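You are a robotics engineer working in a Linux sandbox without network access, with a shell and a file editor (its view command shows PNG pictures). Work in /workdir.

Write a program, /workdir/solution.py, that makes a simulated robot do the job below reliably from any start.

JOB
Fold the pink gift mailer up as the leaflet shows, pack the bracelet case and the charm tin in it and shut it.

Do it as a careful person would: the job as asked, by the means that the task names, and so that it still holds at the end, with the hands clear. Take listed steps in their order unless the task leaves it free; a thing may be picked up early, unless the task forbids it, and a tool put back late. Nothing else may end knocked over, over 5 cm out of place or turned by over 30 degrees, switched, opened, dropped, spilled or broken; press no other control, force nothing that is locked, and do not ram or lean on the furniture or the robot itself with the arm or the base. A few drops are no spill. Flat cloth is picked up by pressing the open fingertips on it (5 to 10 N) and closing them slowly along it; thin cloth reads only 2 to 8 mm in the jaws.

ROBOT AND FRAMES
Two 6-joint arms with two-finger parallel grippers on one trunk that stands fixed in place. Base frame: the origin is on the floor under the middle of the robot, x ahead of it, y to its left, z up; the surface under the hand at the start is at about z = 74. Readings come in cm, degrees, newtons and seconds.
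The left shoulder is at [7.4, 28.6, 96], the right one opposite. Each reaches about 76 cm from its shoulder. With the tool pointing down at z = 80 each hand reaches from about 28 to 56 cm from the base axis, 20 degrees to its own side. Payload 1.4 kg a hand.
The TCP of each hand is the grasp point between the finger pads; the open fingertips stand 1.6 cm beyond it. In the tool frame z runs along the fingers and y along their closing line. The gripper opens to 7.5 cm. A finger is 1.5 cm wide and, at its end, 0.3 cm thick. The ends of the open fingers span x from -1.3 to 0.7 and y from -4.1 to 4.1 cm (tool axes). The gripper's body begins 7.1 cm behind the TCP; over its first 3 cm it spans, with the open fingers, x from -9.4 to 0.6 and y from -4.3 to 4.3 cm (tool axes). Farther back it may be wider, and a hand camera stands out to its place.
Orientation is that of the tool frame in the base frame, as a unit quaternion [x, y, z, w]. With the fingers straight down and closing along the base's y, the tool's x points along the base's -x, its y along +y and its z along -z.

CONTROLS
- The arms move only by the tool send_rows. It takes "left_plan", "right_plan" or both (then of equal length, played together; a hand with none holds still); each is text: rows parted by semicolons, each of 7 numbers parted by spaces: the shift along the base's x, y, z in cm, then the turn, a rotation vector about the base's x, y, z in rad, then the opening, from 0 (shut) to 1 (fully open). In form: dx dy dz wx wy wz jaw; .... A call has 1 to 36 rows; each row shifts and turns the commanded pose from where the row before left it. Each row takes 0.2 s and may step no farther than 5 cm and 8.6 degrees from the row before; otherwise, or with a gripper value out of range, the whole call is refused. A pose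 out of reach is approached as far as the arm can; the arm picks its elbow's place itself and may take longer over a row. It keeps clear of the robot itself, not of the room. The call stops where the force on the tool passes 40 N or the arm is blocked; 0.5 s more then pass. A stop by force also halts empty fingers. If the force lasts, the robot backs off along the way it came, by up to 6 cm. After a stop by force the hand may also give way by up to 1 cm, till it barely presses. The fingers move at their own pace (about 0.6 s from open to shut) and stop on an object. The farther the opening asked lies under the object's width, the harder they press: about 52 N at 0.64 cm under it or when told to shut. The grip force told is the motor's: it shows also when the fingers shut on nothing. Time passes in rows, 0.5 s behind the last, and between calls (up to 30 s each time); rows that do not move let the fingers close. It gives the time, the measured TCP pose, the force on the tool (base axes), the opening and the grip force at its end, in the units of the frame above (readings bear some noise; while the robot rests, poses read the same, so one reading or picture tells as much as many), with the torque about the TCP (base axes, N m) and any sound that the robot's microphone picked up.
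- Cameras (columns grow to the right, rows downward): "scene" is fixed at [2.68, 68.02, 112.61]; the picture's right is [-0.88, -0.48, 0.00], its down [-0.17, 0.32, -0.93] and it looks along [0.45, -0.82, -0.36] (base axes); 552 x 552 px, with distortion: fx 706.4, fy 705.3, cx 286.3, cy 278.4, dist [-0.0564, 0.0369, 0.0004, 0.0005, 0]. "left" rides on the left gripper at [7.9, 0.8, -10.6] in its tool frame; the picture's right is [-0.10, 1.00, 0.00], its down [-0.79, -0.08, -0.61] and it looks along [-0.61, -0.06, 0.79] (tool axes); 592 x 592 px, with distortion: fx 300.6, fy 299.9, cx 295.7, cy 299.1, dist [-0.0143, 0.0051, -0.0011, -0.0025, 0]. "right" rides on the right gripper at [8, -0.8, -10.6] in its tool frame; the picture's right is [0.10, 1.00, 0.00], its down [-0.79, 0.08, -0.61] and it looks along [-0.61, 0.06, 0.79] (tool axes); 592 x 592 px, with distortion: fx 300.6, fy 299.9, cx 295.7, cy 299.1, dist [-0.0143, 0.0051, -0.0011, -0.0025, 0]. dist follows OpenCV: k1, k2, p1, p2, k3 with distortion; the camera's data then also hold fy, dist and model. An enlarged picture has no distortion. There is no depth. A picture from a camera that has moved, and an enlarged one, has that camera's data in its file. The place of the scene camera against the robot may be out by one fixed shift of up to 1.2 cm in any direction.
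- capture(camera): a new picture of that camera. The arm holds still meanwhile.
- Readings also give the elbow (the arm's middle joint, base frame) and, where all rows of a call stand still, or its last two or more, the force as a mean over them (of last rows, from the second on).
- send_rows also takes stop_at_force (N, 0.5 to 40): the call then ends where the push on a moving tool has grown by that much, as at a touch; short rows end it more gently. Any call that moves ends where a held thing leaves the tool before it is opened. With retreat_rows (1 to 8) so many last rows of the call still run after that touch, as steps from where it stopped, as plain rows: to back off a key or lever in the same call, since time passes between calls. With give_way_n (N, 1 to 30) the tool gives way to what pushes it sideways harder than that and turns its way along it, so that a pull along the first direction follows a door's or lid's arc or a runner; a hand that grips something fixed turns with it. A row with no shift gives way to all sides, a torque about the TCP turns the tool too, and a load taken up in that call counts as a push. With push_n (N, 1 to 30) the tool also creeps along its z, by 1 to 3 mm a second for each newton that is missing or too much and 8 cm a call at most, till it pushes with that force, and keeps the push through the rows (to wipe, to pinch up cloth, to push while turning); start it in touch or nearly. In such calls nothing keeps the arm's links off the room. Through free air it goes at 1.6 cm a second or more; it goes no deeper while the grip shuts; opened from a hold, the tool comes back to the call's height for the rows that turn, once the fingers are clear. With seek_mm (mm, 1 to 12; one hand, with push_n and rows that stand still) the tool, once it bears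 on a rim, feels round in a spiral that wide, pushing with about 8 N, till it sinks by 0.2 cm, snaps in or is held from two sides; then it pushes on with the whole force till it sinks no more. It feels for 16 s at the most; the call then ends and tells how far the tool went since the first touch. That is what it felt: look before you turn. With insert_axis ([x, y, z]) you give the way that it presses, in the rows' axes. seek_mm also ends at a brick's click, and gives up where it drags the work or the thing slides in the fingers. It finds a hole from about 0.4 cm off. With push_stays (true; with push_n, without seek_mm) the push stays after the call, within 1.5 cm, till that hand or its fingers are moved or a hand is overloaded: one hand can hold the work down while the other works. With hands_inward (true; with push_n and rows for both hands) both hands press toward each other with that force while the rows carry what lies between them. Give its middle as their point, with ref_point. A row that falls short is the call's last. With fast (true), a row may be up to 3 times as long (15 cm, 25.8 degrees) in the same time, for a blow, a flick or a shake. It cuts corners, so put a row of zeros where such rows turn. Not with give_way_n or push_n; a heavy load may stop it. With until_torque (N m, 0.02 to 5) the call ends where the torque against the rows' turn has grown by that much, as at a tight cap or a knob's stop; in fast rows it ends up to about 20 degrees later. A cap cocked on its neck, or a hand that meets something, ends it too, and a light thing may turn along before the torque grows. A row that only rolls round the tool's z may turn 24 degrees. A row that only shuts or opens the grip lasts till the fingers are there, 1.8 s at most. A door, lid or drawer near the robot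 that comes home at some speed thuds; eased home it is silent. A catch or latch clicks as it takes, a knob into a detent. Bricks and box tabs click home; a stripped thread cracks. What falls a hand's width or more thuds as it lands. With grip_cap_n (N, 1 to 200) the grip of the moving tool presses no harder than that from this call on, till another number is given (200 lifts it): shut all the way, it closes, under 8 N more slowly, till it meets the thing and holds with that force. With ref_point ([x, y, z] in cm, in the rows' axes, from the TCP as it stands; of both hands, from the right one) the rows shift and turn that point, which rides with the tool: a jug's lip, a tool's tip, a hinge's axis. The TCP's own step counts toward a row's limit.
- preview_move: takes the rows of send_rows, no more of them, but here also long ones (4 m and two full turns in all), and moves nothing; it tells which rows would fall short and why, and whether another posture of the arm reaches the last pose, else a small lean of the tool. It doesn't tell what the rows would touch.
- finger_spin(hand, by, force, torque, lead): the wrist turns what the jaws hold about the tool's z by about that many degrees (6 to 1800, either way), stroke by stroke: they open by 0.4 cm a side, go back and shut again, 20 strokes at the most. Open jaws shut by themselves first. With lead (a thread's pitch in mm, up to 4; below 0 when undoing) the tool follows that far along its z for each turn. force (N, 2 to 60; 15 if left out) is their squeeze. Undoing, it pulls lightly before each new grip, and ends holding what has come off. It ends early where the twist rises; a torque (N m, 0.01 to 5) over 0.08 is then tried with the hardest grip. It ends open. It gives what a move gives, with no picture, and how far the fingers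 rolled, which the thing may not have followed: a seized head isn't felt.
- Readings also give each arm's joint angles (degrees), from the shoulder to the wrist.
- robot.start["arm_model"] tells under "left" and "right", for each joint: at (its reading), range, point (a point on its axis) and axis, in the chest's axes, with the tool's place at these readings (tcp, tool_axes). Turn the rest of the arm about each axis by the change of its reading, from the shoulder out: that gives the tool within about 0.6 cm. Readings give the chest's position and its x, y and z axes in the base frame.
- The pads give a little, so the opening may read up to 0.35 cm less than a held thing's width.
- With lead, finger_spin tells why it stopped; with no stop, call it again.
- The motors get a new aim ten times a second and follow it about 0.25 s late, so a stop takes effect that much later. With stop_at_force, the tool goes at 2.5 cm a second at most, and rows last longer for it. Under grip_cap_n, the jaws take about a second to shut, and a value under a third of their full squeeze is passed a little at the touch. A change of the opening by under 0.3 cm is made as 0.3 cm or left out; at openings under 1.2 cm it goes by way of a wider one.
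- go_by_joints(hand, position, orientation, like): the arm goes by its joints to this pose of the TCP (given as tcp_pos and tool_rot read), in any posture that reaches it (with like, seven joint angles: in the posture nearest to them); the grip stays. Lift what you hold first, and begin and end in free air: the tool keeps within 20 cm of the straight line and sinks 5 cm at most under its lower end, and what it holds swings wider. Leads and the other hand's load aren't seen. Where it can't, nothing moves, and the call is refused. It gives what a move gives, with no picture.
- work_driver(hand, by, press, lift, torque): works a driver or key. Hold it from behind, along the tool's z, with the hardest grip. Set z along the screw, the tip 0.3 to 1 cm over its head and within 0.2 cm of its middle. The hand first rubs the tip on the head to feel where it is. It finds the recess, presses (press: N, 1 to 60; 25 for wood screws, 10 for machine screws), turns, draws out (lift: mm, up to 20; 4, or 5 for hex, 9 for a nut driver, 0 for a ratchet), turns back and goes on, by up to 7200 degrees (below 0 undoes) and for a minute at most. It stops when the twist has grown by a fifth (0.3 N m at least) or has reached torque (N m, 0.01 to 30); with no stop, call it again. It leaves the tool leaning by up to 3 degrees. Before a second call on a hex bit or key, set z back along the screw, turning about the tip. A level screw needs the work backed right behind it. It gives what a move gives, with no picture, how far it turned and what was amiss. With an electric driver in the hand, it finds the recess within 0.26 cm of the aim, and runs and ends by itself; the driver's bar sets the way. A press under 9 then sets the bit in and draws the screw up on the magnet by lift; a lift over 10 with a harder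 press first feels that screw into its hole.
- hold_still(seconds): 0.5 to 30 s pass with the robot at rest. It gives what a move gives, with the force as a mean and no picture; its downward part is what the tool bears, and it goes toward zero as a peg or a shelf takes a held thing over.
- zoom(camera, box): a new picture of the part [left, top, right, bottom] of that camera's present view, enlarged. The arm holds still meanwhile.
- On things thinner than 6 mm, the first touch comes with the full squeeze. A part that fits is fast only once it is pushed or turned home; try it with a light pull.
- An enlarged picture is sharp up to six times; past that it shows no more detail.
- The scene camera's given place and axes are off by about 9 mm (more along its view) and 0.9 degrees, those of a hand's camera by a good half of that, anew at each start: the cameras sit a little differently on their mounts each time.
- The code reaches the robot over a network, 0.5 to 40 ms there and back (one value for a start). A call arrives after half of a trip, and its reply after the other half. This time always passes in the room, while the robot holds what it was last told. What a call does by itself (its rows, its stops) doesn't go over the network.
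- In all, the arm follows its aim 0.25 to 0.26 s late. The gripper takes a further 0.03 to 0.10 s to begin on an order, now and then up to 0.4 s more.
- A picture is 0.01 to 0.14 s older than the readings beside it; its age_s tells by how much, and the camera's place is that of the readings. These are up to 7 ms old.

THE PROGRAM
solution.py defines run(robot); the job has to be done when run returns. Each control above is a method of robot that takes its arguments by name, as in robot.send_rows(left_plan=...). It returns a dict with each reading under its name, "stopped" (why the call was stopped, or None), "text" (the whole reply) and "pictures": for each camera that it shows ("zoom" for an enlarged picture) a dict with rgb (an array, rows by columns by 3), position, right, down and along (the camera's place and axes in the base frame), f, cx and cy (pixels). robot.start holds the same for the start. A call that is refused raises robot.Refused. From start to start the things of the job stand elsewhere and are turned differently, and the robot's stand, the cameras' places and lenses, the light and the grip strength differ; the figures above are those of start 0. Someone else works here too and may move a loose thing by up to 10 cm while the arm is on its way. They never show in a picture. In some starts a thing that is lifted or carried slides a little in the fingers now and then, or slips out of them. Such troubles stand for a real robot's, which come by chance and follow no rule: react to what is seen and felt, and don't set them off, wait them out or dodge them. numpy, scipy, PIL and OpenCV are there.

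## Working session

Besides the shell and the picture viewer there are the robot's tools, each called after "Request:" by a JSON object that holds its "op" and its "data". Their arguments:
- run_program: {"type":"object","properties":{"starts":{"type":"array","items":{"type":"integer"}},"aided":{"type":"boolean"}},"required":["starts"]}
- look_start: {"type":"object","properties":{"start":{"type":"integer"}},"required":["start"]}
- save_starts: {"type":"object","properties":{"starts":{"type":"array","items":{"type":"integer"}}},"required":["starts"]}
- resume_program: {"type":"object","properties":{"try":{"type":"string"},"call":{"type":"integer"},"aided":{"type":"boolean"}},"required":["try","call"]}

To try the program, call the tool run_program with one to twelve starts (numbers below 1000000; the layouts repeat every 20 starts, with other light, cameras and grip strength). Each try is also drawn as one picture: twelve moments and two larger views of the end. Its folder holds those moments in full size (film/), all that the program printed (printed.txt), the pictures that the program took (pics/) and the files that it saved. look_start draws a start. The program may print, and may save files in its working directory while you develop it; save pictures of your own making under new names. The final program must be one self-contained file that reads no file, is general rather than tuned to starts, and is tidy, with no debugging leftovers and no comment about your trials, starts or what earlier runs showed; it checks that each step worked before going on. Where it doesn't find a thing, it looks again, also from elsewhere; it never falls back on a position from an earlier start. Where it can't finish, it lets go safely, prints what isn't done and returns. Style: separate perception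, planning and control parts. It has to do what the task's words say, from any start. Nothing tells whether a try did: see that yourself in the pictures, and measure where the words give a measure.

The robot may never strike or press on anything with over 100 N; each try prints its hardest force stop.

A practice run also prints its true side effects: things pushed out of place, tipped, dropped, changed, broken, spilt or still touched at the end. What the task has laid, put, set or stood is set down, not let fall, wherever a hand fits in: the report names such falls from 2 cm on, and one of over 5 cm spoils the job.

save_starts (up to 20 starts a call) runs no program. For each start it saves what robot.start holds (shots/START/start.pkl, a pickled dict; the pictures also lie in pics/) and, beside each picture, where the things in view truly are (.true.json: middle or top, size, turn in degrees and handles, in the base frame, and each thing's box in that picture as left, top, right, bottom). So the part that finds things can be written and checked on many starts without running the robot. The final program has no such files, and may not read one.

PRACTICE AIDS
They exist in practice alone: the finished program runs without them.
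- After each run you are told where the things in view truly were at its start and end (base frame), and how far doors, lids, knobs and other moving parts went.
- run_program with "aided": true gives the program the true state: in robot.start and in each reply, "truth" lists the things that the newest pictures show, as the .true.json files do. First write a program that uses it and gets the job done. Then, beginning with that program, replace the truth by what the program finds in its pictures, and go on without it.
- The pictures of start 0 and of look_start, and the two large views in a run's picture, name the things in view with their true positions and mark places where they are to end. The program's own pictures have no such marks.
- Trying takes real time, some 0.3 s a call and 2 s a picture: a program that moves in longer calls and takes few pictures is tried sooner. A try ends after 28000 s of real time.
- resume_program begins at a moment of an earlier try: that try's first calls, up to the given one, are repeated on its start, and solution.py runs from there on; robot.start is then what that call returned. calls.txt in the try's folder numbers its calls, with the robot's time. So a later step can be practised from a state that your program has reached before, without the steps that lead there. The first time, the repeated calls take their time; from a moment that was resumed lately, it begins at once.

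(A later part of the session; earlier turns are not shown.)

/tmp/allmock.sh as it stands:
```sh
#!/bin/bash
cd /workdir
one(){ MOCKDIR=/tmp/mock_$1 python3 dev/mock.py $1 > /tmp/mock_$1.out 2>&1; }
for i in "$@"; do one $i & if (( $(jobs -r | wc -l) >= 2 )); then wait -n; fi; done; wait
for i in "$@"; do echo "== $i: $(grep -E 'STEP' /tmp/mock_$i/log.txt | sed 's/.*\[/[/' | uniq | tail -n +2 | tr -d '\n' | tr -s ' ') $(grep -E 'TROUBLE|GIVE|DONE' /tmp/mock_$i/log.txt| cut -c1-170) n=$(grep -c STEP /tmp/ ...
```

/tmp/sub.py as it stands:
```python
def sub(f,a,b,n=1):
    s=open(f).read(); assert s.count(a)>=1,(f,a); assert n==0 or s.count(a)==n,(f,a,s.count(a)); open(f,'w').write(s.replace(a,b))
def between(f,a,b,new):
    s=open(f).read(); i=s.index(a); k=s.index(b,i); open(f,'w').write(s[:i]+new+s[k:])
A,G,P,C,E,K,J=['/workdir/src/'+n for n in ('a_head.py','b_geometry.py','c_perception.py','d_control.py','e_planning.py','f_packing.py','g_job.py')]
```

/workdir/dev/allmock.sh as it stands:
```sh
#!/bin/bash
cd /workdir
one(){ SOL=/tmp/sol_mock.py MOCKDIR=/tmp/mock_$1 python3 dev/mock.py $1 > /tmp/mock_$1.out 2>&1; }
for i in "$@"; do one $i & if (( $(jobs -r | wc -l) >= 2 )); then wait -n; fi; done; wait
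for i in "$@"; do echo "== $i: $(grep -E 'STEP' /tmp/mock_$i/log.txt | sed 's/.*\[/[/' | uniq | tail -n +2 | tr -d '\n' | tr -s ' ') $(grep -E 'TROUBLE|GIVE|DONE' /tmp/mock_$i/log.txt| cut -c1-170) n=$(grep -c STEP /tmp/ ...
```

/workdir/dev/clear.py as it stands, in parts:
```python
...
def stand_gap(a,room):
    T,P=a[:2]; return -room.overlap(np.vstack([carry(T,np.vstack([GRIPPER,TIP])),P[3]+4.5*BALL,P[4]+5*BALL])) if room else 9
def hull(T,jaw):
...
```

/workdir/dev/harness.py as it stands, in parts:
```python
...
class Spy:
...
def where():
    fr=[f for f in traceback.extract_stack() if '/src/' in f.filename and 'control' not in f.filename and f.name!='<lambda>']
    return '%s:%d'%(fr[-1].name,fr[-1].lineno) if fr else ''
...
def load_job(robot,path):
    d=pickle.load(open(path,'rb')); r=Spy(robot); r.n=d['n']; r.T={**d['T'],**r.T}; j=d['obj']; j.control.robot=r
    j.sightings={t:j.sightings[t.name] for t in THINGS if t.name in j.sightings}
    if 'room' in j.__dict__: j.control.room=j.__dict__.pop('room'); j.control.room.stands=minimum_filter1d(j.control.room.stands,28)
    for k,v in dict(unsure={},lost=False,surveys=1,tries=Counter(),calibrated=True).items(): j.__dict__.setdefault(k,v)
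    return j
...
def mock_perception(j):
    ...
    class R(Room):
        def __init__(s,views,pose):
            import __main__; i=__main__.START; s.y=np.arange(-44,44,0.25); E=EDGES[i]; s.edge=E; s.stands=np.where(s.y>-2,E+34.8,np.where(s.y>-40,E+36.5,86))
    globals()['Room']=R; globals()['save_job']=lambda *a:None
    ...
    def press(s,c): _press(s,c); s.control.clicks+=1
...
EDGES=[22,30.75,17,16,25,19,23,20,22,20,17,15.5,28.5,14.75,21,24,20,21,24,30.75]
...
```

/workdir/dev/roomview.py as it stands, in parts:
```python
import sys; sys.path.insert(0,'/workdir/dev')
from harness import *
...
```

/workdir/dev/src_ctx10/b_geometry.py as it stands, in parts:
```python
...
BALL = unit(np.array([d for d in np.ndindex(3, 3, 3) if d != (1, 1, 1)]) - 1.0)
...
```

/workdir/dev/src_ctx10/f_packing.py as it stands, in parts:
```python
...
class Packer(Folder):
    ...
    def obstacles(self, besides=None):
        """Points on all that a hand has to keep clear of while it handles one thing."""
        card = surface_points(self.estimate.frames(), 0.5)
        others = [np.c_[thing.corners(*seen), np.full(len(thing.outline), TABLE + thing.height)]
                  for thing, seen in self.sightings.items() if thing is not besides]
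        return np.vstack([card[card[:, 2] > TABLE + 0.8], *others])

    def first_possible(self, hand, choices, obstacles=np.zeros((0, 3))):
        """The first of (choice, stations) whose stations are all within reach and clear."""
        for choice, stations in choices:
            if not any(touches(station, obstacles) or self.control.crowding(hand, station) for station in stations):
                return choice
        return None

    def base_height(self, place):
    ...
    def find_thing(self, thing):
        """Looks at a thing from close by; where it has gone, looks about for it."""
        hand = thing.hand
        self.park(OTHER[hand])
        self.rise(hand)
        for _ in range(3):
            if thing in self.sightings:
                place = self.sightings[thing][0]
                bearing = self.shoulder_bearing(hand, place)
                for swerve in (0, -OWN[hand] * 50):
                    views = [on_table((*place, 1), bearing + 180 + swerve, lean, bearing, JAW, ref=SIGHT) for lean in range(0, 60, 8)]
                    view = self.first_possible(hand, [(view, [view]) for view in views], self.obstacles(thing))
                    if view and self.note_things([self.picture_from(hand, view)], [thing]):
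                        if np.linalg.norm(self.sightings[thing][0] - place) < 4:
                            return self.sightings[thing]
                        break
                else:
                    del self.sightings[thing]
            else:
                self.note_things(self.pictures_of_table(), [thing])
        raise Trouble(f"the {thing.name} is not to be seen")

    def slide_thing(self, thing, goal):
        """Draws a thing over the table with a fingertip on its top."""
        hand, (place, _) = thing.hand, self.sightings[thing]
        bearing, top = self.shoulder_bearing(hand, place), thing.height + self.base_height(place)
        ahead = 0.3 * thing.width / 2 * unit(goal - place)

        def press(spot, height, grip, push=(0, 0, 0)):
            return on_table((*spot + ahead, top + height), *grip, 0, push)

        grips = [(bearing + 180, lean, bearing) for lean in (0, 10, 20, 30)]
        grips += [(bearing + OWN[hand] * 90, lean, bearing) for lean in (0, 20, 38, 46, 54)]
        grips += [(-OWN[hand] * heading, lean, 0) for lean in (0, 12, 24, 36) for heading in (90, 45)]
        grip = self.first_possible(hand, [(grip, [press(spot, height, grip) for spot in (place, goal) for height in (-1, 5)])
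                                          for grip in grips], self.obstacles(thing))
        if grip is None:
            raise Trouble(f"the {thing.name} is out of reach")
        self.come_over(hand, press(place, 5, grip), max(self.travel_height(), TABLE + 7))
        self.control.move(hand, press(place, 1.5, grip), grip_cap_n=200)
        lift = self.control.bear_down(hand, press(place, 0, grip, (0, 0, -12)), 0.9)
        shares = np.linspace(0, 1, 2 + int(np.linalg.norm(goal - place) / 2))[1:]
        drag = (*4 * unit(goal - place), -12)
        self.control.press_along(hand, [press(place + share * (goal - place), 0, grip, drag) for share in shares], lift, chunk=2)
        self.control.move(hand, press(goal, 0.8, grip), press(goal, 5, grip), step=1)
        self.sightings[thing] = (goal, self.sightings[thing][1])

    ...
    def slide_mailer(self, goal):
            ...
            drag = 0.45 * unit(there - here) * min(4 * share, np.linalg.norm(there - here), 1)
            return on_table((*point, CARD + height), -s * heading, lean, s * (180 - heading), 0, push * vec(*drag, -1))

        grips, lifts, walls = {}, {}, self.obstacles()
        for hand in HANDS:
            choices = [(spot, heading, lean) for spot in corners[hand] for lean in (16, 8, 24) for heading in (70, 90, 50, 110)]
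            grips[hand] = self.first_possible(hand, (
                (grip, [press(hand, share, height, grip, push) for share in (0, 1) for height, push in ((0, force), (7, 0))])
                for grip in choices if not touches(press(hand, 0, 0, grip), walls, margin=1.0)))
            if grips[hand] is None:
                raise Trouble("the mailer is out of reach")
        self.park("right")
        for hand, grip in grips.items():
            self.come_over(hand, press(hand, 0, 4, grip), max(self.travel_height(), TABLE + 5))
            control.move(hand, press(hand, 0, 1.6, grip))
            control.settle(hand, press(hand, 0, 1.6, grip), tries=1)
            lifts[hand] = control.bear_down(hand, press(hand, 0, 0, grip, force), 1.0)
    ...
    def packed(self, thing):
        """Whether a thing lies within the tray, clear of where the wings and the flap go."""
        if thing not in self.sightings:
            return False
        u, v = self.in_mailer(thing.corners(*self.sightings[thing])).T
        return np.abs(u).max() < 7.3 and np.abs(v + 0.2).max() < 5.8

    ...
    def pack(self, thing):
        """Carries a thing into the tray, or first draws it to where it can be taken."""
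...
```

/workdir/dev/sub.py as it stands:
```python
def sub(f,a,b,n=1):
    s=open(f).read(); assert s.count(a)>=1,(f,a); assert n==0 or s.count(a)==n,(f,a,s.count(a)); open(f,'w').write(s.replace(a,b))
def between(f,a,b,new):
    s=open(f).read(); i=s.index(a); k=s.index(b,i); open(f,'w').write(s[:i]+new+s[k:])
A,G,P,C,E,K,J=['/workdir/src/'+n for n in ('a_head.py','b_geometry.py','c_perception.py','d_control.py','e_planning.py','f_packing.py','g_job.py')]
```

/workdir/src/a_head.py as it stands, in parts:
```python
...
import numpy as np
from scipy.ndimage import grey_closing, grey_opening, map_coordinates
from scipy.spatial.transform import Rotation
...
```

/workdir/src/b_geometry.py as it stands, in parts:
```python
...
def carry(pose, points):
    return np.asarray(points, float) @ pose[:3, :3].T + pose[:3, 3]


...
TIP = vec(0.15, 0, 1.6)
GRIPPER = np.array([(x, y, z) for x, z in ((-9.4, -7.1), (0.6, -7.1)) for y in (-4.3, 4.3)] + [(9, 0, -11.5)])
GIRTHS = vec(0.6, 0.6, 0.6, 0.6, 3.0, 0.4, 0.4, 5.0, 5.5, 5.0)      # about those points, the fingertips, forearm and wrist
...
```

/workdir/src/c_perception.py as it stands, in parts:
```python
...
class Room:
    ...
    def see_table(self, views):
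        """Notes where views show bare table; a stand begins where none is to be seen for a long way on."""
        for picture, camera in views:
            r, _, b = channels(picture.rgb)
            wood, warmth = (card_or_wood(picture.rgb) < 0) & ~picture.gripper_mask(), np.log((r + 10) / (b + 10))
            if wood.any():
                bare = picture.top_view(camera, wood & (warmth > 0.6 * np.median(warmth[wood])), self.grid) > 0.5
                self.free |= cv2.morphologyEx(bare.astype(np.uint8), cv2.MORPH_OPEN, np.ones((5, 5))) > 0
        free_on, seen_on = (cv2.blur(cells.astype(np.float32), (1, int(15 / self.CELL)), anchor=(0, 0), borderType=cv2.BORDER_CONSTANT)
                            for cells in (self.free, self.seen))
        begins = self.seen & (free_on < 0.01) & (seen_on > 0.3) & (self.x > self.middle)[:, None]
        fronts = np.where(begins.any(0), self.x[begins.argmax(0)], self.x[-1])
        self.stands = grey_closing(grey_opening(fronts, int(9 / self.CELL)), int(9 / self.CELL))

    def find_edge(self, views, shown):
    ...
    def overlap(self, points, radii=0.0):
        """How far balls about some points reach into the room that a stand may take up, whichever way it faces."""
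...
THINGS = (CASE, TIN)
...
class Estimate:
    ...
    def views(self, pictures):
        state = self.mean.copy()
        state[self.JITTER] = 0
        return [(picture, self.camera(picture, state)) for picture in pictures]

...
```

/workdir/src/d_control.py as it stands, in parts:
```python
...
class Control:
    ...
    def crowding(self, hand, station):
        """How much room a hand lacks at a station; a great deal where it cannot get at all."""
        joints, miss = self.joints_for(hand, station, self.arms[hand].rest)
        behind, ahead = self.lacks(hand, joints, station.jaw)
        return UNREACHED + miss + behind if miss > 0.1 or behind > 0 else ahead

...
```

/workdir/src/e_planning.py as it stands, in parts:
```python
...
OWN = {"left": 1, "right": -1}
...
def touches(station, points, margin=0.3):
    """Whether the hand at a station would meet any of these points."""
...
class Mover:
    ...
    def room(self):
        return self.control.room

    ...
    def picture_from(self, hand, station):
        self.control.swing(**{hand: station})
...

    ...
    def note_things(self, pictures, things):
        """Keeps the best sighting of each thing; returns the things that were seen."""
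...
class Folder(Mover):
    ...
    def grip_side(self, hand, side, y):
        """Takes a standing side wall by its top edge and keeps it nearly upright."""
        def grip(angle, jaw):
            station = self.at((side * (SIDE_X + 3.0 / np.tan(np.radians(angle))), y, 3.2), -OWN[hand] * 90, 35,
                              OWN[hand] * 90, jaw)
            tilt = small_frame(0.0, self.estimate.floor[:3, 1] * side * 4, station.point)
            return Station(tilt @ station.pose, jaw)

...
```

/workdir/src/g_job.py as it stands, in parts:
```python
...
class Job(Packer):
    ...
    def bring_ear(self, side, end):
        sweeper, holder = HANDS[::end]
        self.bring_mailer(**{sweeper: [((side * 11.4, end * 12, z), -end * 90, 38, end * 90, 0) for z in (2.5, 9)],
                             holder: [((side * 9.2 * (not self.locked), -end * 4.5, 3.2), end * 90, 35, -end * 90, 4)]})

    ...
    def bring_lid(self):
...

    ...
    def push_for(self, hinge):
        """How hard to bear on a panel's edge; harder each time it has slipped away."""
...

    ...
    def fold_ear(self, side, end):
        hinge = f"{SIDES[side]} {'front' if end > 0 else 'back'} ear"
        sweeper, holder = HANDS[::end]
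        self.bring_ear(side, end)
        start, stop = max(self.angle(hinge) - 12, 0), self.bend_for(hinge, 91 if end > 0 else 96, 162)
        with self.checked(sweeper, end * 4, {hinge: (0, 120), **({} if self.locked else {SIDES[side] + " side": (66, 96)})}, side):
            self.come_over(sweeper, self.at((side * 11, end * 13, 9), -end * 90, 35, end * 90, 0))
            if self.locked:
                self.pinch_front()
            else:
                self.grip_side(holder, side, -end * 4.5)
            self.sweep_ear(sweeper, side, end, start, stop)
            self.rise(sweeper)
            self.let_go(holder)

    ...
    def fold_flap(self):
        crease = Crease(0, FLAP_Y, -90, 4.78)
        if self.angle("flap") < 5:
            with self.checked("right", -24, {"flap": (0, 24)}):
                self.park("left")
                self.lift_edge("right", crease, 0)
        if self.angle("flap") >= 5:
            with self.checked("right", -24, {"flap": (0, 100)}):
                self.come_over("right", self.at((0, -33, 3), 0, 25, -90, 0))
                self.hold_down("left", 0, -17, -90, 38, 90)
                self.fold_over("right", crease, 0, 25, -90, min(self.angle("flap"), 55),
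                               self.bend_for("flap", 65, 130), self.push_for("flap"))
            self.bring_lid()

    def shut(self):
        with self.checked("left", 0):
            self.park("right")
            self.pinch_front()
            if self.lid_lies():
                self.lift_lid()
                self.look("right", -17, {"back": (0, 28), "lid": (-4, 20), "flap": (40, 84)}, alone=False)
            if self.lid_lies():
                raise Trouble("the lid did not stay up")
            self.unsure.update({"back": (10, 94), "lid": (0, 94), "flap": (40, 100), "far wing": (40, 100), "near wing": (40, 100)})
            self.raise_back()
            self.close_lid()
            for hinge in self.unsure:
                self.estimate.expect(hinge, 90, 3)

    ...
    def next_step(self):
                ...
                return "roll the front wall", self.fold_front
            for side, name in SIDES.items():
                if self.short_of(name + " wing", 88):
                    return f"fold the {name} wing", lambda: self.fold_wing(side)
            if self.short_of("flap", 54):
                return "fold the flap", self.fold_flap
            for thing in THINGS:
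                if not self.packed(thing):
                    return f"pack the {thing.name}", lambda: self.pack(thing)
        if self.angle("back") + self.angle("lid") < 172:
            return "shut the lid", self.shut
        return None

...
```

View /tmp/a.png

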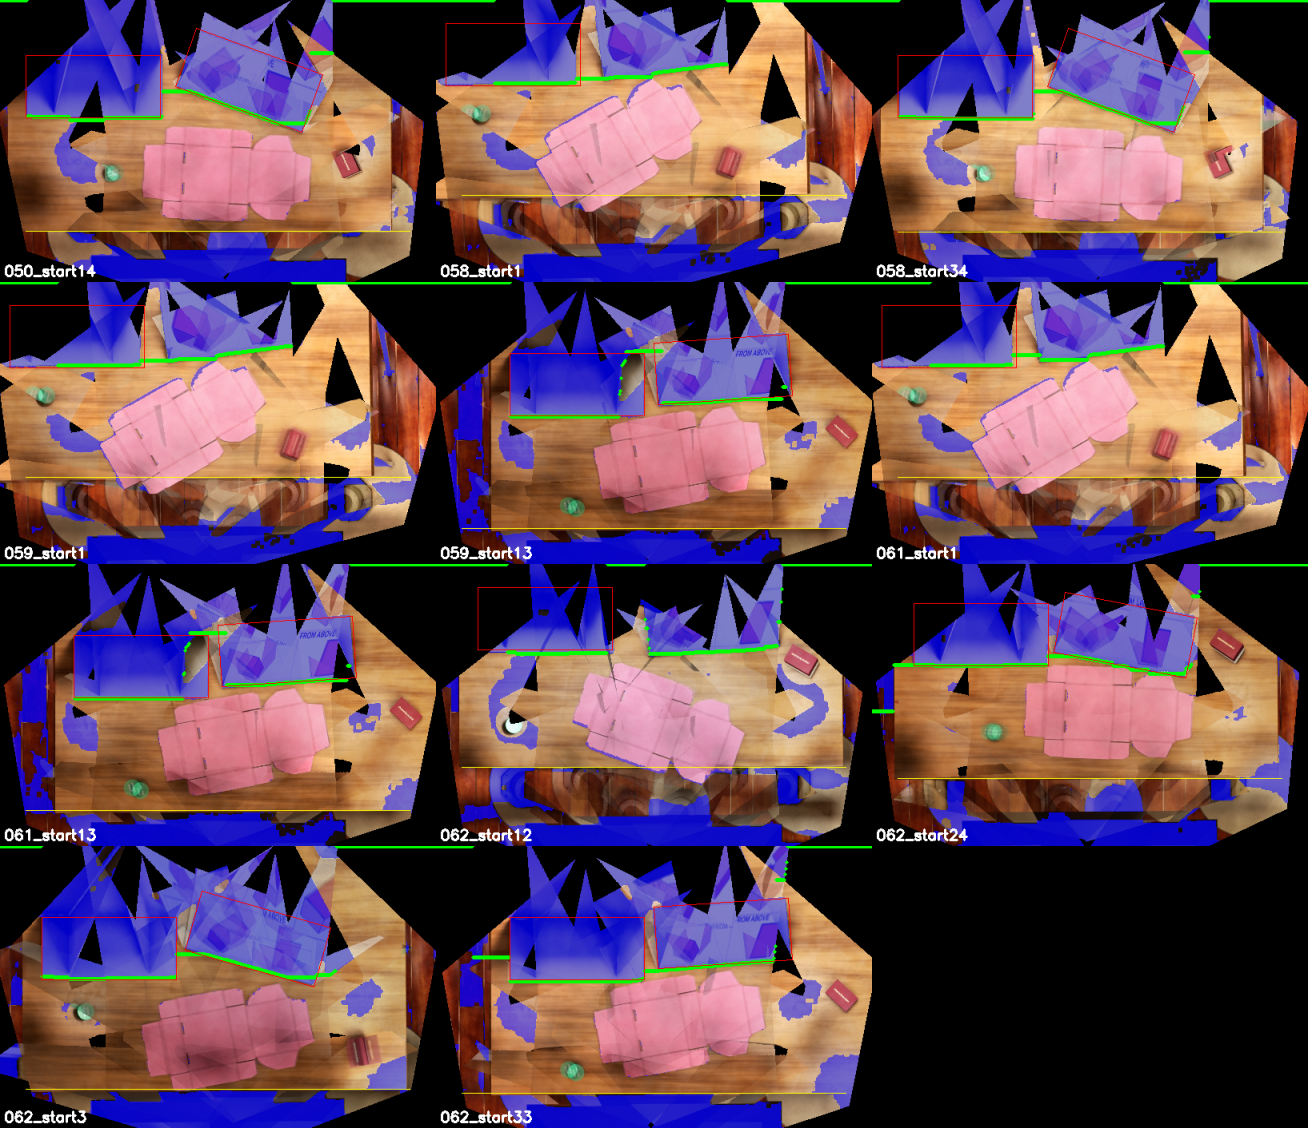

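```bash
cd /workdir; cat > /tmp/ed.py <<'EOF'
import sys; sys.path.insert(0,'/workdir/dev')
from sub import *
sub(P,"""        fronts = np.where(begins.any(0), self.x[begins.argmax(0)], self.x[-1])
        self.stands = grey_closing(grey_opening(fronts, int(9 / self.CELL)), int(9 / self.CELL))
""","""        runs = np.cumsum(np.c_[np.ones(len(self.x), int), self.free]).reshape(len(self.x), -1)[:, 1:]
        taken = np.isin(runs, runs[begins]) & ~self.free
        fronts = np.where(taken.any(0), self.x[taken.argmax(0)], self.x[-1])
        self.stands = grey_closing(grey_opening(fronts, int(9 / self.CELL)), int(5 / self.CELL))
""")
sub(P,'''a stand begins where none is to be seen for a long way on."""''','''a stand begins where none shows for a long way on, and to the sides of that."""''')
sub(K,"""                    if view and self.note_things([self.picture_from(hand, view)], [thing]):
""","""                    pictures = [self.picture_from(hand, view)] if view else []
                    self.room.see_table(self.estimate.views(pictures))
                    if view and self.note_things(pictures, [thing]):
""")
sub(K,'''    def first_possible(self, hand, choices, obstacles=np.zeros((0, 3))):
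        """The first of (choice, stations) whose stations are all within reach and clear."""
        for choice, stations in choices:
            if not any(touches(station, obstacles) or self.control.crowding(hand, station) for station in stations):
                return choice
        return None
''','''    def first_possible(self, hand, choices, obstacles, least=0.0):
        """The first of (choice, stations) whose stations are all within reach and clear, else the one that lacks least."""
        best = None
        for choice, stations in choices:
            if not any(touches(station, obstacles) for station in stations):
                lack = max(self.control.crowding(hand, station) for station in stations)
                if lack == 0:
                    return choice
                if lack < least:
                    best, least = choice, lack
        return best
''')
sub(K,"""                                          for grip in grips], self.obstacles(thing))""","""                                          for grip in grips], self.obstacles(thing), 2.0)""")
sub(K,"""                for grip in choices if not touches(press(hand, 0, 0, grip), walls, margin=1.0)))""","""                for grip in choices if not touches(press(hand, 0, 0, grip), walls, margin=1.0)), walls[:0], 1.5)""")
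# grip_side
sub(E,"""y, 3.2), -OWN[hand] * 90, 35,""","""y, 3.7), -OWN[hand] * 90, 35,""")
sub(J,"self.grip_side(holder, side, -end * 4.5)","self.grip_side(holder, side, -end * 3.8)")
sub(J,"-end * 4.5, 3.2), end * 90","-end * 3.8, 3.7), end * 90")
# bring_lid
sub(J,"""self.push_for("flap"))
            self.bring_lid()
""","""self.push_for("flap"))
""")
sub(J,"""return f"pack the {thing.name}", lambda: self.pack(thing)""","""return f"pack the {thing.name}", lambda: self.fill(thing)""")
sub(J,"""    def shut(self):
""","""    def fill(self, thing):
        if not any(self.packed(other) for other in THINGS):
            self.bring_lid()
        self.pack(thing)

    def shut(self):
""")
sub('/workdir/dev/harness.py',"""        def __init__(s,views,pose):
            import __main__; i=__main__.START; s.y=np.arange(-44,44,0.25); E=EDGES[i]; s.edge=E; s.stands=np.where(s.y>-2,E+34.8,np.where(s.y>-40,E+36.5,86))""",
"""        def see_table(s,views): pass
        def __init__(s,views,card,things):
            import __main__; i=__main__.START; s.y=np.arange(-68,68,0.25); E=EDGES[i]; s.edge=E; s.stands=np.where(s.y>-2,E+34.8,np.where(s.y>-36,E+36.5,86))""")
sub('/workdir/dev/harness.py',"""    if 'room' in j.__dict__: j.control.room=j.__dict__.pop('room'); j.control.room.stands=minimum_filter1d(j.control.room.stands,28)
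""","")
sub('/workdir/dev/clear.py',"""-room.overlap(np.vstack([carry(T,np.vstack([GRIPPER,TIP])),P[3]+4.5*BALL,P[4]+5*BALL]))""","""-room.overlap(np.vstack([carry(T,np.vstack([GRIPPER,TIP,TIP])),0.3*P[2]+0.7*P[3],P[3:5]]),GIRTHS)""")
EOF
python3 /tmp/ed.py;  python3 dev/roomview.py runs/050_start14 runs/058_start1 runs/059_start13 runs/062_start12 runs/062_start24 runs/062_start3 runs/062_start33 runs/061_start13 runs/058_start34 >/dev/null; NL=4 dev/allmock.sh 0 1 3 4 7 9 11 12 13 17 19 14
```

```text
== 0: [ 41.2 -7.4 -25. ][35. 6. 0.][40. 6. 0.][37. 6. 0.][39. 6. 0.] DONE #657 t=945 n=16
CLOSE call 173 ['right'] hands 3.0 body 7.6 table 4.2 stand 17.2 fold_ear:105 > sweep_ear:346
CLOSE call 174 ['right'] hands 3.3 body 11.7 table 4.2 stand 19.0 fold_ear:105 > sweep_ear:347
CLOSE call 175 ['right'] hands 3.3 body 11.8 table 4.2 stand 18.9 fold_ear:105 > sweep_ear:347
CLOSE call 209 ['left'] hands 3.4 body 19.1 table 4.3 stand 4.3 fold_ear:105 > sweep_ear:346
== 1: [43.4 15.3 29. ][41. 12. 0.][41. 6. 0.] DONE #624 t=896 n=16
CLOSE call 1 ['left', 'right'] hands 50.5 body -0.9 table 26.8 stand 9.0 survey:211 > pictures_of_table:190 > park:115
CLOSE call 153 ['right'] hands 3.0 body 8.6 table 4.3 stand 24.5 fold_ear:105 > sweep_ear:346
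CLOSE call 154 ['right'] hands 3.3 body 12.6 table 4.3 stand 26.9 fold_ear:105 > sweep_ear:347
CLOSE call 155 ['right'] hands 3.3 body 12.8 table 4.3 stand 26.8 fold_ear:105 > sweep_ear:347
== 3: [31.2 3.2 10. ][29. 6. 0.][40. 6. 0.][37. 6. 0.][31. 6. 0.][37. 6. 0.][31. 6. 0.][39. 6. 0.] DONE #725 t=1042 n=17
CLOSE call 178 ['right'] hands 3.0 body 4.6 table 4.2 stand 14.5 fold_ear:105 > sweep_ear:346
CLOSE call 179 ['right'] hands 3.3 body 8.6 table 4.2 stand 16.2 fold_ear:105 > sweep_ear:347
CLOSE call 215 ['left'] hands 3.4 body 13.1 table 4.2 stand 4.3 fold_ear:105 > sweep_ear:346
CLOSE call 232 ['right'] hands 2.8 body 13.1 table 4.3 stand 6.3 fold_ear:105 > sweep_ear:346
== 4: [45.8 0.4 -3. ][38. 6. 0.][40. 6. 0.] DONE #619 t=885 n=17
CLOSE call 168 ['right'] hands 3.0 body 7.6 table 4.2 stand 20.2 fold_ear:105 > sweep_ear:346
CLOSE call 169 ['right'] hands 3.3 body 11.7 table 4.2 stand 22.0 fold_ear:105 > sweep_ear:347
CLOSE call 170 ['right'] hands 3.3 body 11.8 table 4.2 stand 21.9 fold_ear:105 > sweep_ear:347
CLOSE call 185 ['left'] hands 3.4 body 22.0 table 4.3 stand 4.3 fold_ear:105 > sweep_ear:346
== 7: [35.2 -0.4 -1. ][33. 6. 0.][40. 6. 0.][35. 6. 0.][38. 6. 0.][35. 6. 0.][39. 6. 0.] DONE #718 t=1027 n=16
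CLOSE call 181 ['right'] hands 3.0 body 7.6 table 4.2 stand 15.3 fold_ear:105 > sweep_ear:346
CLOSE call 182 ['right'] hands 3.3 body 11.7 table 4.2 stand 17.0 fold_ear:105 > sweep_ear:347
CLOSE call 183 ['right'] hands 3.3 body 11.8 table 4.2 stand 16.9 fold_ear:105 > sweep_ear:347
CLOSE call 218 ['left'] hands 3.4 body 17.1 table 4.2 stand 4.3 fold_ear:105 > sweep_ear:346
== 9: [38.3 -3. 18. ][33. 6. 0.][40. 6. 0.][35. 6. 0.][38. 6. 0.][35. 6. 0.][39. 6. 0.] DONE #718 t=1026 n=16
CLOSE call 181 ['right'] hands 3.0 body 7.6 table 4.2 stand 15.3 fold_ear:105 > sweep_ear:346
CLOSE call 182 ['right'] hands 3.3 body 11.7 table 4.2 stand 17.0 fold_ear:105 > sweep_ear:347
CLOSE call 183 ['right'] hands 3.3 body 11.8 table 4.2 stand 16.9 fold_ear:105 > sweep_ear:347
CLOSE call 218 ['left'] hands 3.4 body 17.1 table 4.2 stand 4.3 fold_ear:105 > sweep_ear:346
== 11: [ 32.3 -1.7 -12. ][28. 6. 0.][40. 6. 0.][36. 6. 0.][31. 6. 0.][37. 6. 0.][31. 6. 0.][39. 6. 0.] DONE #727 t=1054 n=16
CLOSE call 189 ['right'] hands 3.0 body 3.6 table 4.2 stand 15.0 fold_ear:105 > sweep_ear:346
CLOSE call 190 ['right'] hands 3.3 body 7.6 table 4.2 stand 16.7 fold_ear:105 > sweep_ear:347
CLOSE call 225 ['left'] hands 3.4 body 13.1 table 4.2 stand 3.8 fold_ear:105 > sweep_ear:346
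CLOSE call 242 ['right'] hands 2.8 body 13.1 table 4.3 stand 5.8 fold_ear:105 > sweep_ear:346
== 12: [ 45.3 4.5 -20. ][39. 9. 0.] DONE #585 t=853 n=17
CLOSE call 142 ['right'] hands 3.0 body 6.6 table 4.2 stand 24.3 fold_ear:105 > sweep_ear:346
CLOSE call 143 ['right'] hands 3.3 body 10.6 table 4.2 stand 26.6 fold_ear:105 > sweep_ear:347
CLOSE call 144 ['right'] hands 3.3 body 10.8 table 4.3 stand 26.5 fold_ear:105 > sweep_ear:347
CLOSE call 159 ['left'] hands 3.4 body 21.0 table 4.3 stand 8.8 fold_ear:105 > sweep_ear:346
== 13: [36.3 -1.9 10. ][28. 6. 0.][40. 6. 0.][36. 6. 0.][30. 6. 0.][37. 6. 0.][30. 6. 0.][39. 6. 0.] DONE #743 t=1081 n=17
CLOSE call 28 ['right'] hands 20.7 body 21.1 table 6.7 stand -0.1 set_out:71 > bring_side:38 > bring_mailer:35 > slide_mailer:137
CLOSE call 191 ['right'] hands 3.0 body 3.6 table 4.2 stand 14.2 fold_ear:105 > sweep_ear:346
CLOSE call 192 ['right'] hands 3.3 body 7.6 table 4.2 stand 16.0 fold_ear:105 > sweep_ear:347
CLOSE call 228 ['left'] hands 3.4 body 12.1 table 4.2 stand 4.0 fold_ear:105 > sweep_ear:346
== 17: [ 33.8 0.1 -29. ][34. 6. 0.][40. 6. 0.][36. 6. 0.][39. 6. 0.] DONE #658 t=941 n=16
CLOSE call 173 ['right'] hands 3.0 body 7.6 table 4.2 stand 16.3 fold_ear:105 > sweep_ear:346
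CLOSE call 174 ['right'] hands 3.3 body 11.7 table 4.2 stand 18.0 fold_ear:105 > sweep_ear:347
CLOSE call 175 ['right'] hands 3.3 body 11.8 table 4.2 stand 17.9 fold_ear:105 > sweep_ear:347
CLOSE call 210 ['left'] hands 3.4 body 18.1 table 4.3 stand 4.3 fold_ear:105 > sweep_ear:346
== 19: [47.6 19.2 14. ][41. 12. 0.][41. 6. 0.] DONE #622 t=894 n=16
CLOSE call 151 ['right'] hands 3.0 body 8.6 table 4.3 stand 24.5 fold_ear:105 > sweep_ear:346
CLOSE call 152 ['right'] hands 3.3 body 12.6 table 4.3 stand 27.0 fold_ear:105 > sweep_ear:347
CLOSE call 153 ['right'] hands 3.3 body 12.8 table 4.3 stand 26.8 fold_ear:105 > sweep_ear:347
CLOSE call 185 ['right'] hands 2.9 body 23.0 table 4.5 stand 10.1 fold_ear:105 > sweep_ear:346
== 14: [38.2 3.9 -3. ][34. 6. 0.][40. 6. 0.][36. 6. 0.][39. 6. 0.] DONE #641 t=920 n=16
CLOSE call 160 ['right'] hands 3.0 body 7.6 table 4.2 stand 16.3 fold_ear:105 > sweep_ear:346
CLOSE call 161 ['right'] hands 3.3 body 11.7 table 4.2 stand 18.0 fold_ear:105 > sweep_ear:347
CLOSE call 162 ['right'] hands 3.3 body 11.8 table 4.2 stand 17.9 fold_ear:105 > sweep_ear:347
CLOSE call 197 ['left'] hands 3.4 body 18.1 table 4.3 stand 4.3 fold_ear:105 > sweep_ear:346
```

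View /tmp/a.png

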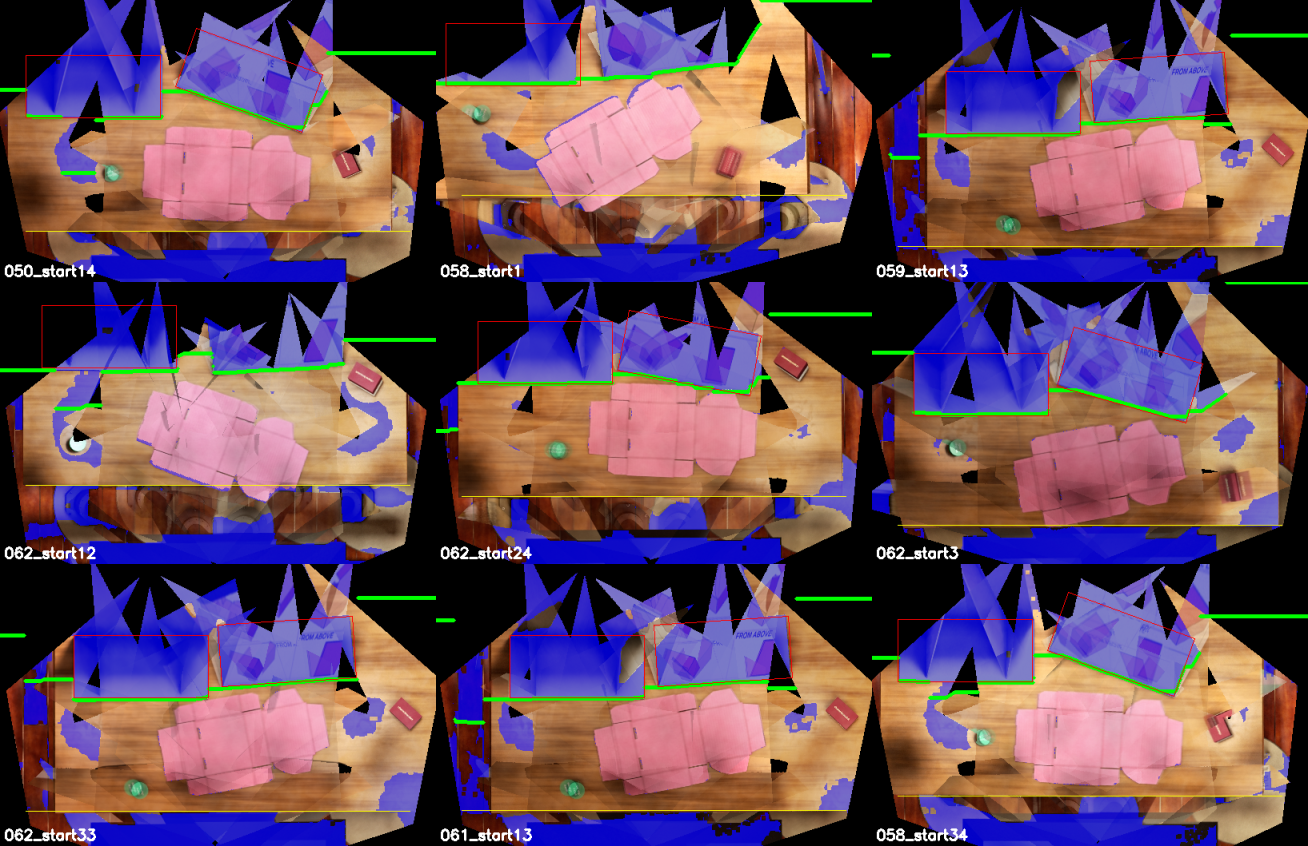

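```bash
cd /workdir; cat > /tmp/ed.py <<'EOF'
import sys; sys.path.insert(0,'/workdir/dev')
from sub import *
sub(P,"""        begins = self.seen & (free_on < 0.01) & (seen_on > 0.3) & (self.x > self.middle)[:, None]
""","""        begins = self.seen & (free_on < 0.01) & (seen_on > 0.3) & (self.x > self.middle)[:, None]
        begins = grey_opening(begins, (1, int(8 / self.CELL)))
""")
sub(P,"""        self.stands = grey_closing(grey_opening(fronts, int(9 / self.CELL)), int(5 / self.CELL))""","""        self.stands = grey_opening(fronts, int(9 / self.CELL))""")
sub(A,"grey_closing, ","")
sub(E,"""y, 3.7), -OWN[hand] * 90, 35,""","""y, 4.0), -OWN[hand] * 90, 35,""")
sub(J,"self.grip_side(holder, side, -end * 3.8)","self.grip_side(holder, side, -end * 4.4)")
sub(J,"-end * 3.8, 3.7), end * 90","-end * 4.4, 4.0), end * 90")
EOF
python3 /tmp/ed.py;  python3 dev/roomview.py runs/050_start14 runs/058_start1 runs/059_start13 runs/062_start12 runs/062_start24 runs/062_start3 runs/062_start33 runs/061_start13 runs/058_start34 >/dev/null; NL=40 dev/allmock.sh 3 12 
```

```text
== 3: [31.2 3.2 10. ][29. 6. 0.][40. 6. 0.][37. 6. 0.][31. 6. 0.][37. 6. 0.][31. 6. 0.][39. 6. 0.] DONE #725 t=1042 n=17
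== 12: [ 45.3 4.5 -20. ][39. 9. 0.] DONE #585 t=854 n=17
```

View /tmp/a.png

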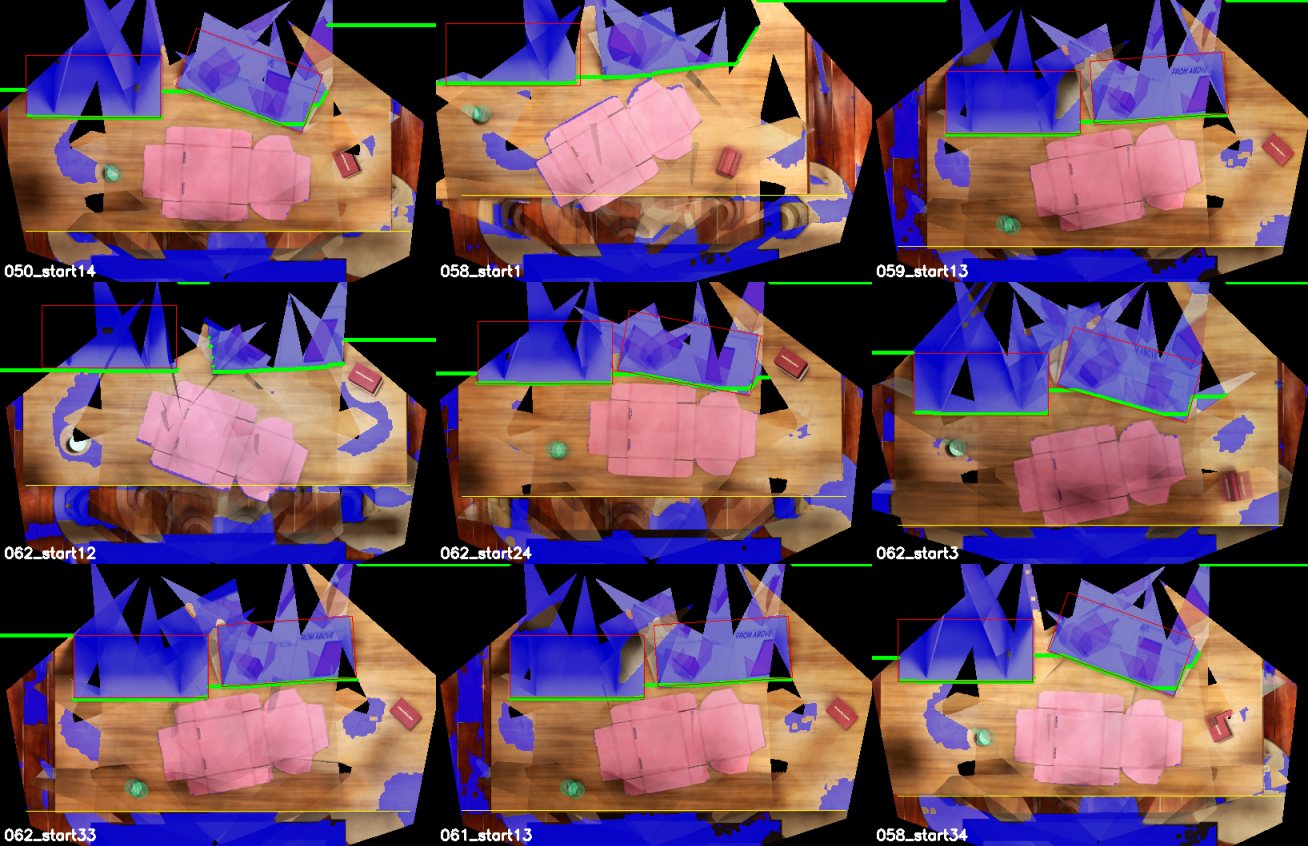

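```bash
cd /workdir; cat > /tmp/ed.py <<'EOF'
import sys; sys.path.insert(0,'/workdir/dev')
from sub import *
sub(P,"""        begins = grey_opening(begins, (1, int(8 / self.CELL)))
""","""        begins &= grey_dilation(grey_opening(begins, (1, int(8 / self.CELL))), int(5 / self.CELL))
""")
sub(A,"import grey_opening","import grey_dilation, grey_opening")
EOF
python3 /tmp/ed.py; cat dev/relook.py; python3 dev/relook.py -v runs/061_start1/look_819.pkl runs/061_start1/look_824.pkl runs/062_start3/look_1197.pkl runs/062_start3/look_1202.pkl runs/062_start33/look_995.pkl; grep -h "LOOK" runs/061_start1/log.txt | tail -3;  grep -h "LOOK" runs/062_start3/log.txt | tail -3; grep -h "LOOK" runs/062_start33/log.txt | tail -2
```

```text
"""Re-run saved looks offline: python3 dev/relook.py [-v] files"""
import sys; sys.path.insert(0,'/workdir/dev')
from harness import *
import harness
def relook(f):
    d=pickle.load(open(f,'rb')); e=Estimate(d['arms']); e.mean,e.cov=d['pre'][0].copy(),d['pre'][1].copy(); t=time.time()
    ok=harness._track(e,d['pictures'],d['changed']); T=d['T']; s='%s %s %.1fs'%(f.split('runs/')[-1],'ok' if ok else 'FAILED',time.time()-t); worst=0 if ok else 99
    if 'pink gift mailer' in T:
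        m=T['pink gift mailer']; s+=' err%s'%(e.mean[e.POSE]-np.r_[m['centre'][:2],m['yaw']%360-180]).round(1)
        for h in HINGES:
            if h in T and h in d['fresh']:
                x=e.angles[h]-T[h]['now']; worst=max(worst,abs(x))
                if h in d['changed'] or abs(x)>2.5: s+=' %s=%.0f(%+.1f)'%(SH[h],T[h]['now'],x)
    else: s+=' pose%s '%e.mean[e.POSE].round(1)+' '.join('%s=%.0f'%(SH[h],e.angles[h]) for h in d['changed'])
    return d,e,s,worst
if __name__=='__main__':
    v='-v' in sys.argv; ims=[]; lim=[float(a[2:]) for a in sys.argv if a.startswith('-w')]
    for f in [a for a in sys.argv[1:] if a[0]!='-']:
        d,e,s,w=relook(f)
        if not lim or w>lim[0]: print(s,flush=True)
        if v: ims+=[overlay(e,p)[:400] for p in d['pictures']]
    if v: sheet(ims,2)
061_start1/look_819.pkl ok 1.4s err[0.6 0.7 0.8] R=83(+3.7) I=96(-3.5) B=89(+0.9) L=93(-2.3) Fl=87(+12.8) fW=88(-32.2) nW=94(+5.5)
061_start1/look_824.pkl ok 0.9s err[0.5 0.5 1. ] R=83(+3.6) I=96(-3.4) B=89(+1.3) L=93(-7.3) Fl=87(+12.8) fW=88(+11.7) nW=94(+5.4)
062_start3/look_1197.pkl FAILED 1.8s err[-0.1  0.2 -1.2] R=90(-3.6) I=89(+3.3) B=88(+2.3) L=90(+0.0) Fl=90(+0.5) fW=98(-8.0) nW=96(-5.7)
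062_start3/look_1202.pkl ok 0.9s err[0.4 0.1 0.5] R=90(-3.8) I=89(+3.3) B=88(-0.7) L=90(+0.3) Fl=90(+6.6) fW=98(+2.1) nBE=90(+5.7) nW=96(+3.7)
062_start33/look_995.pkl ok 0.9s err[-0.5  0.1  0.2] R=83(+3.2) I=96(-3.1) B=88(+0.8) L=92(-1.8) Fl=87(+12.9) fW=90(-24.3) nW=94(+4.0)
LOOK #783 right ok pose[38.6  6.7 -0.3] err[0.5 0.7 0.7] B=12(+0.0) L=-0(-0.8?) Fl=63(+2.3)
LOOK #819 left FAILED pose[38.6  6.7 -0.3] err[ 0.1  1.1 -0.3] R=83(+3.7) I=96(-3.4) B=89(+1.0) L=93(-3.0) Fl=87(+3.0) fW=88(+1.8) nW=94(-4.5)
LOOK #824 left ok pose[39.   6.1  1. ] err[0.5 0.5 1. ] R=83(+3.6) I=96(-3.4) B=89(+1.3) L=93(-7.3) Fl=87(+12.8) fW=88(+11.7) nW=94(+5.4)
LOOK #1162 right ok pose[30.7  6.7 -4.2] err[ 0.3  0.2 -0.2] R=92(-5.9) I=88(+4.5) B=0(+11.3?) L=-1(+0.9?) Fl=65(+1.0)
LOOK #1197 left FAILED pose[30.7  6.7 -4.2] err[-0.1  0.2 -1.2] R=90(-3.6) I=89(+3.3) B=88(+2.3) L=90(+0.0) Fl=90(+0.5) fW=98(-8.0) nBE=90(+5.7?) nW=96(-5.7)
LOOK #1202 left ok pose[31.2  6.6 -2.5] err[0.4 0.1 0.5] R=90(-3.8) I=89(+3.3) B=88(-0.7) L=90(+0.3) Fl=90(+6.6) fW=98(+2.1) nBE=90(+5.7) nW=96(+3.7)
LOOK #961 right ok pose[39.2  7.5 -0.8] err[-0.6  0.2  0.2] B=0(+11.4?) L=-1(-0.3) Fl=66(+1.7)
LOOK #995 left ok pose[39.9  7.4  0.2] err[-0.5  0.1  0.2] R=83(+3.2) I=96(-3.1) B=88(+0.8) L=92(-1.8) Fl=87(+12.9) fW=90(-24.3) nBE=90(+5.8?) nW=94(+4.0)
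```

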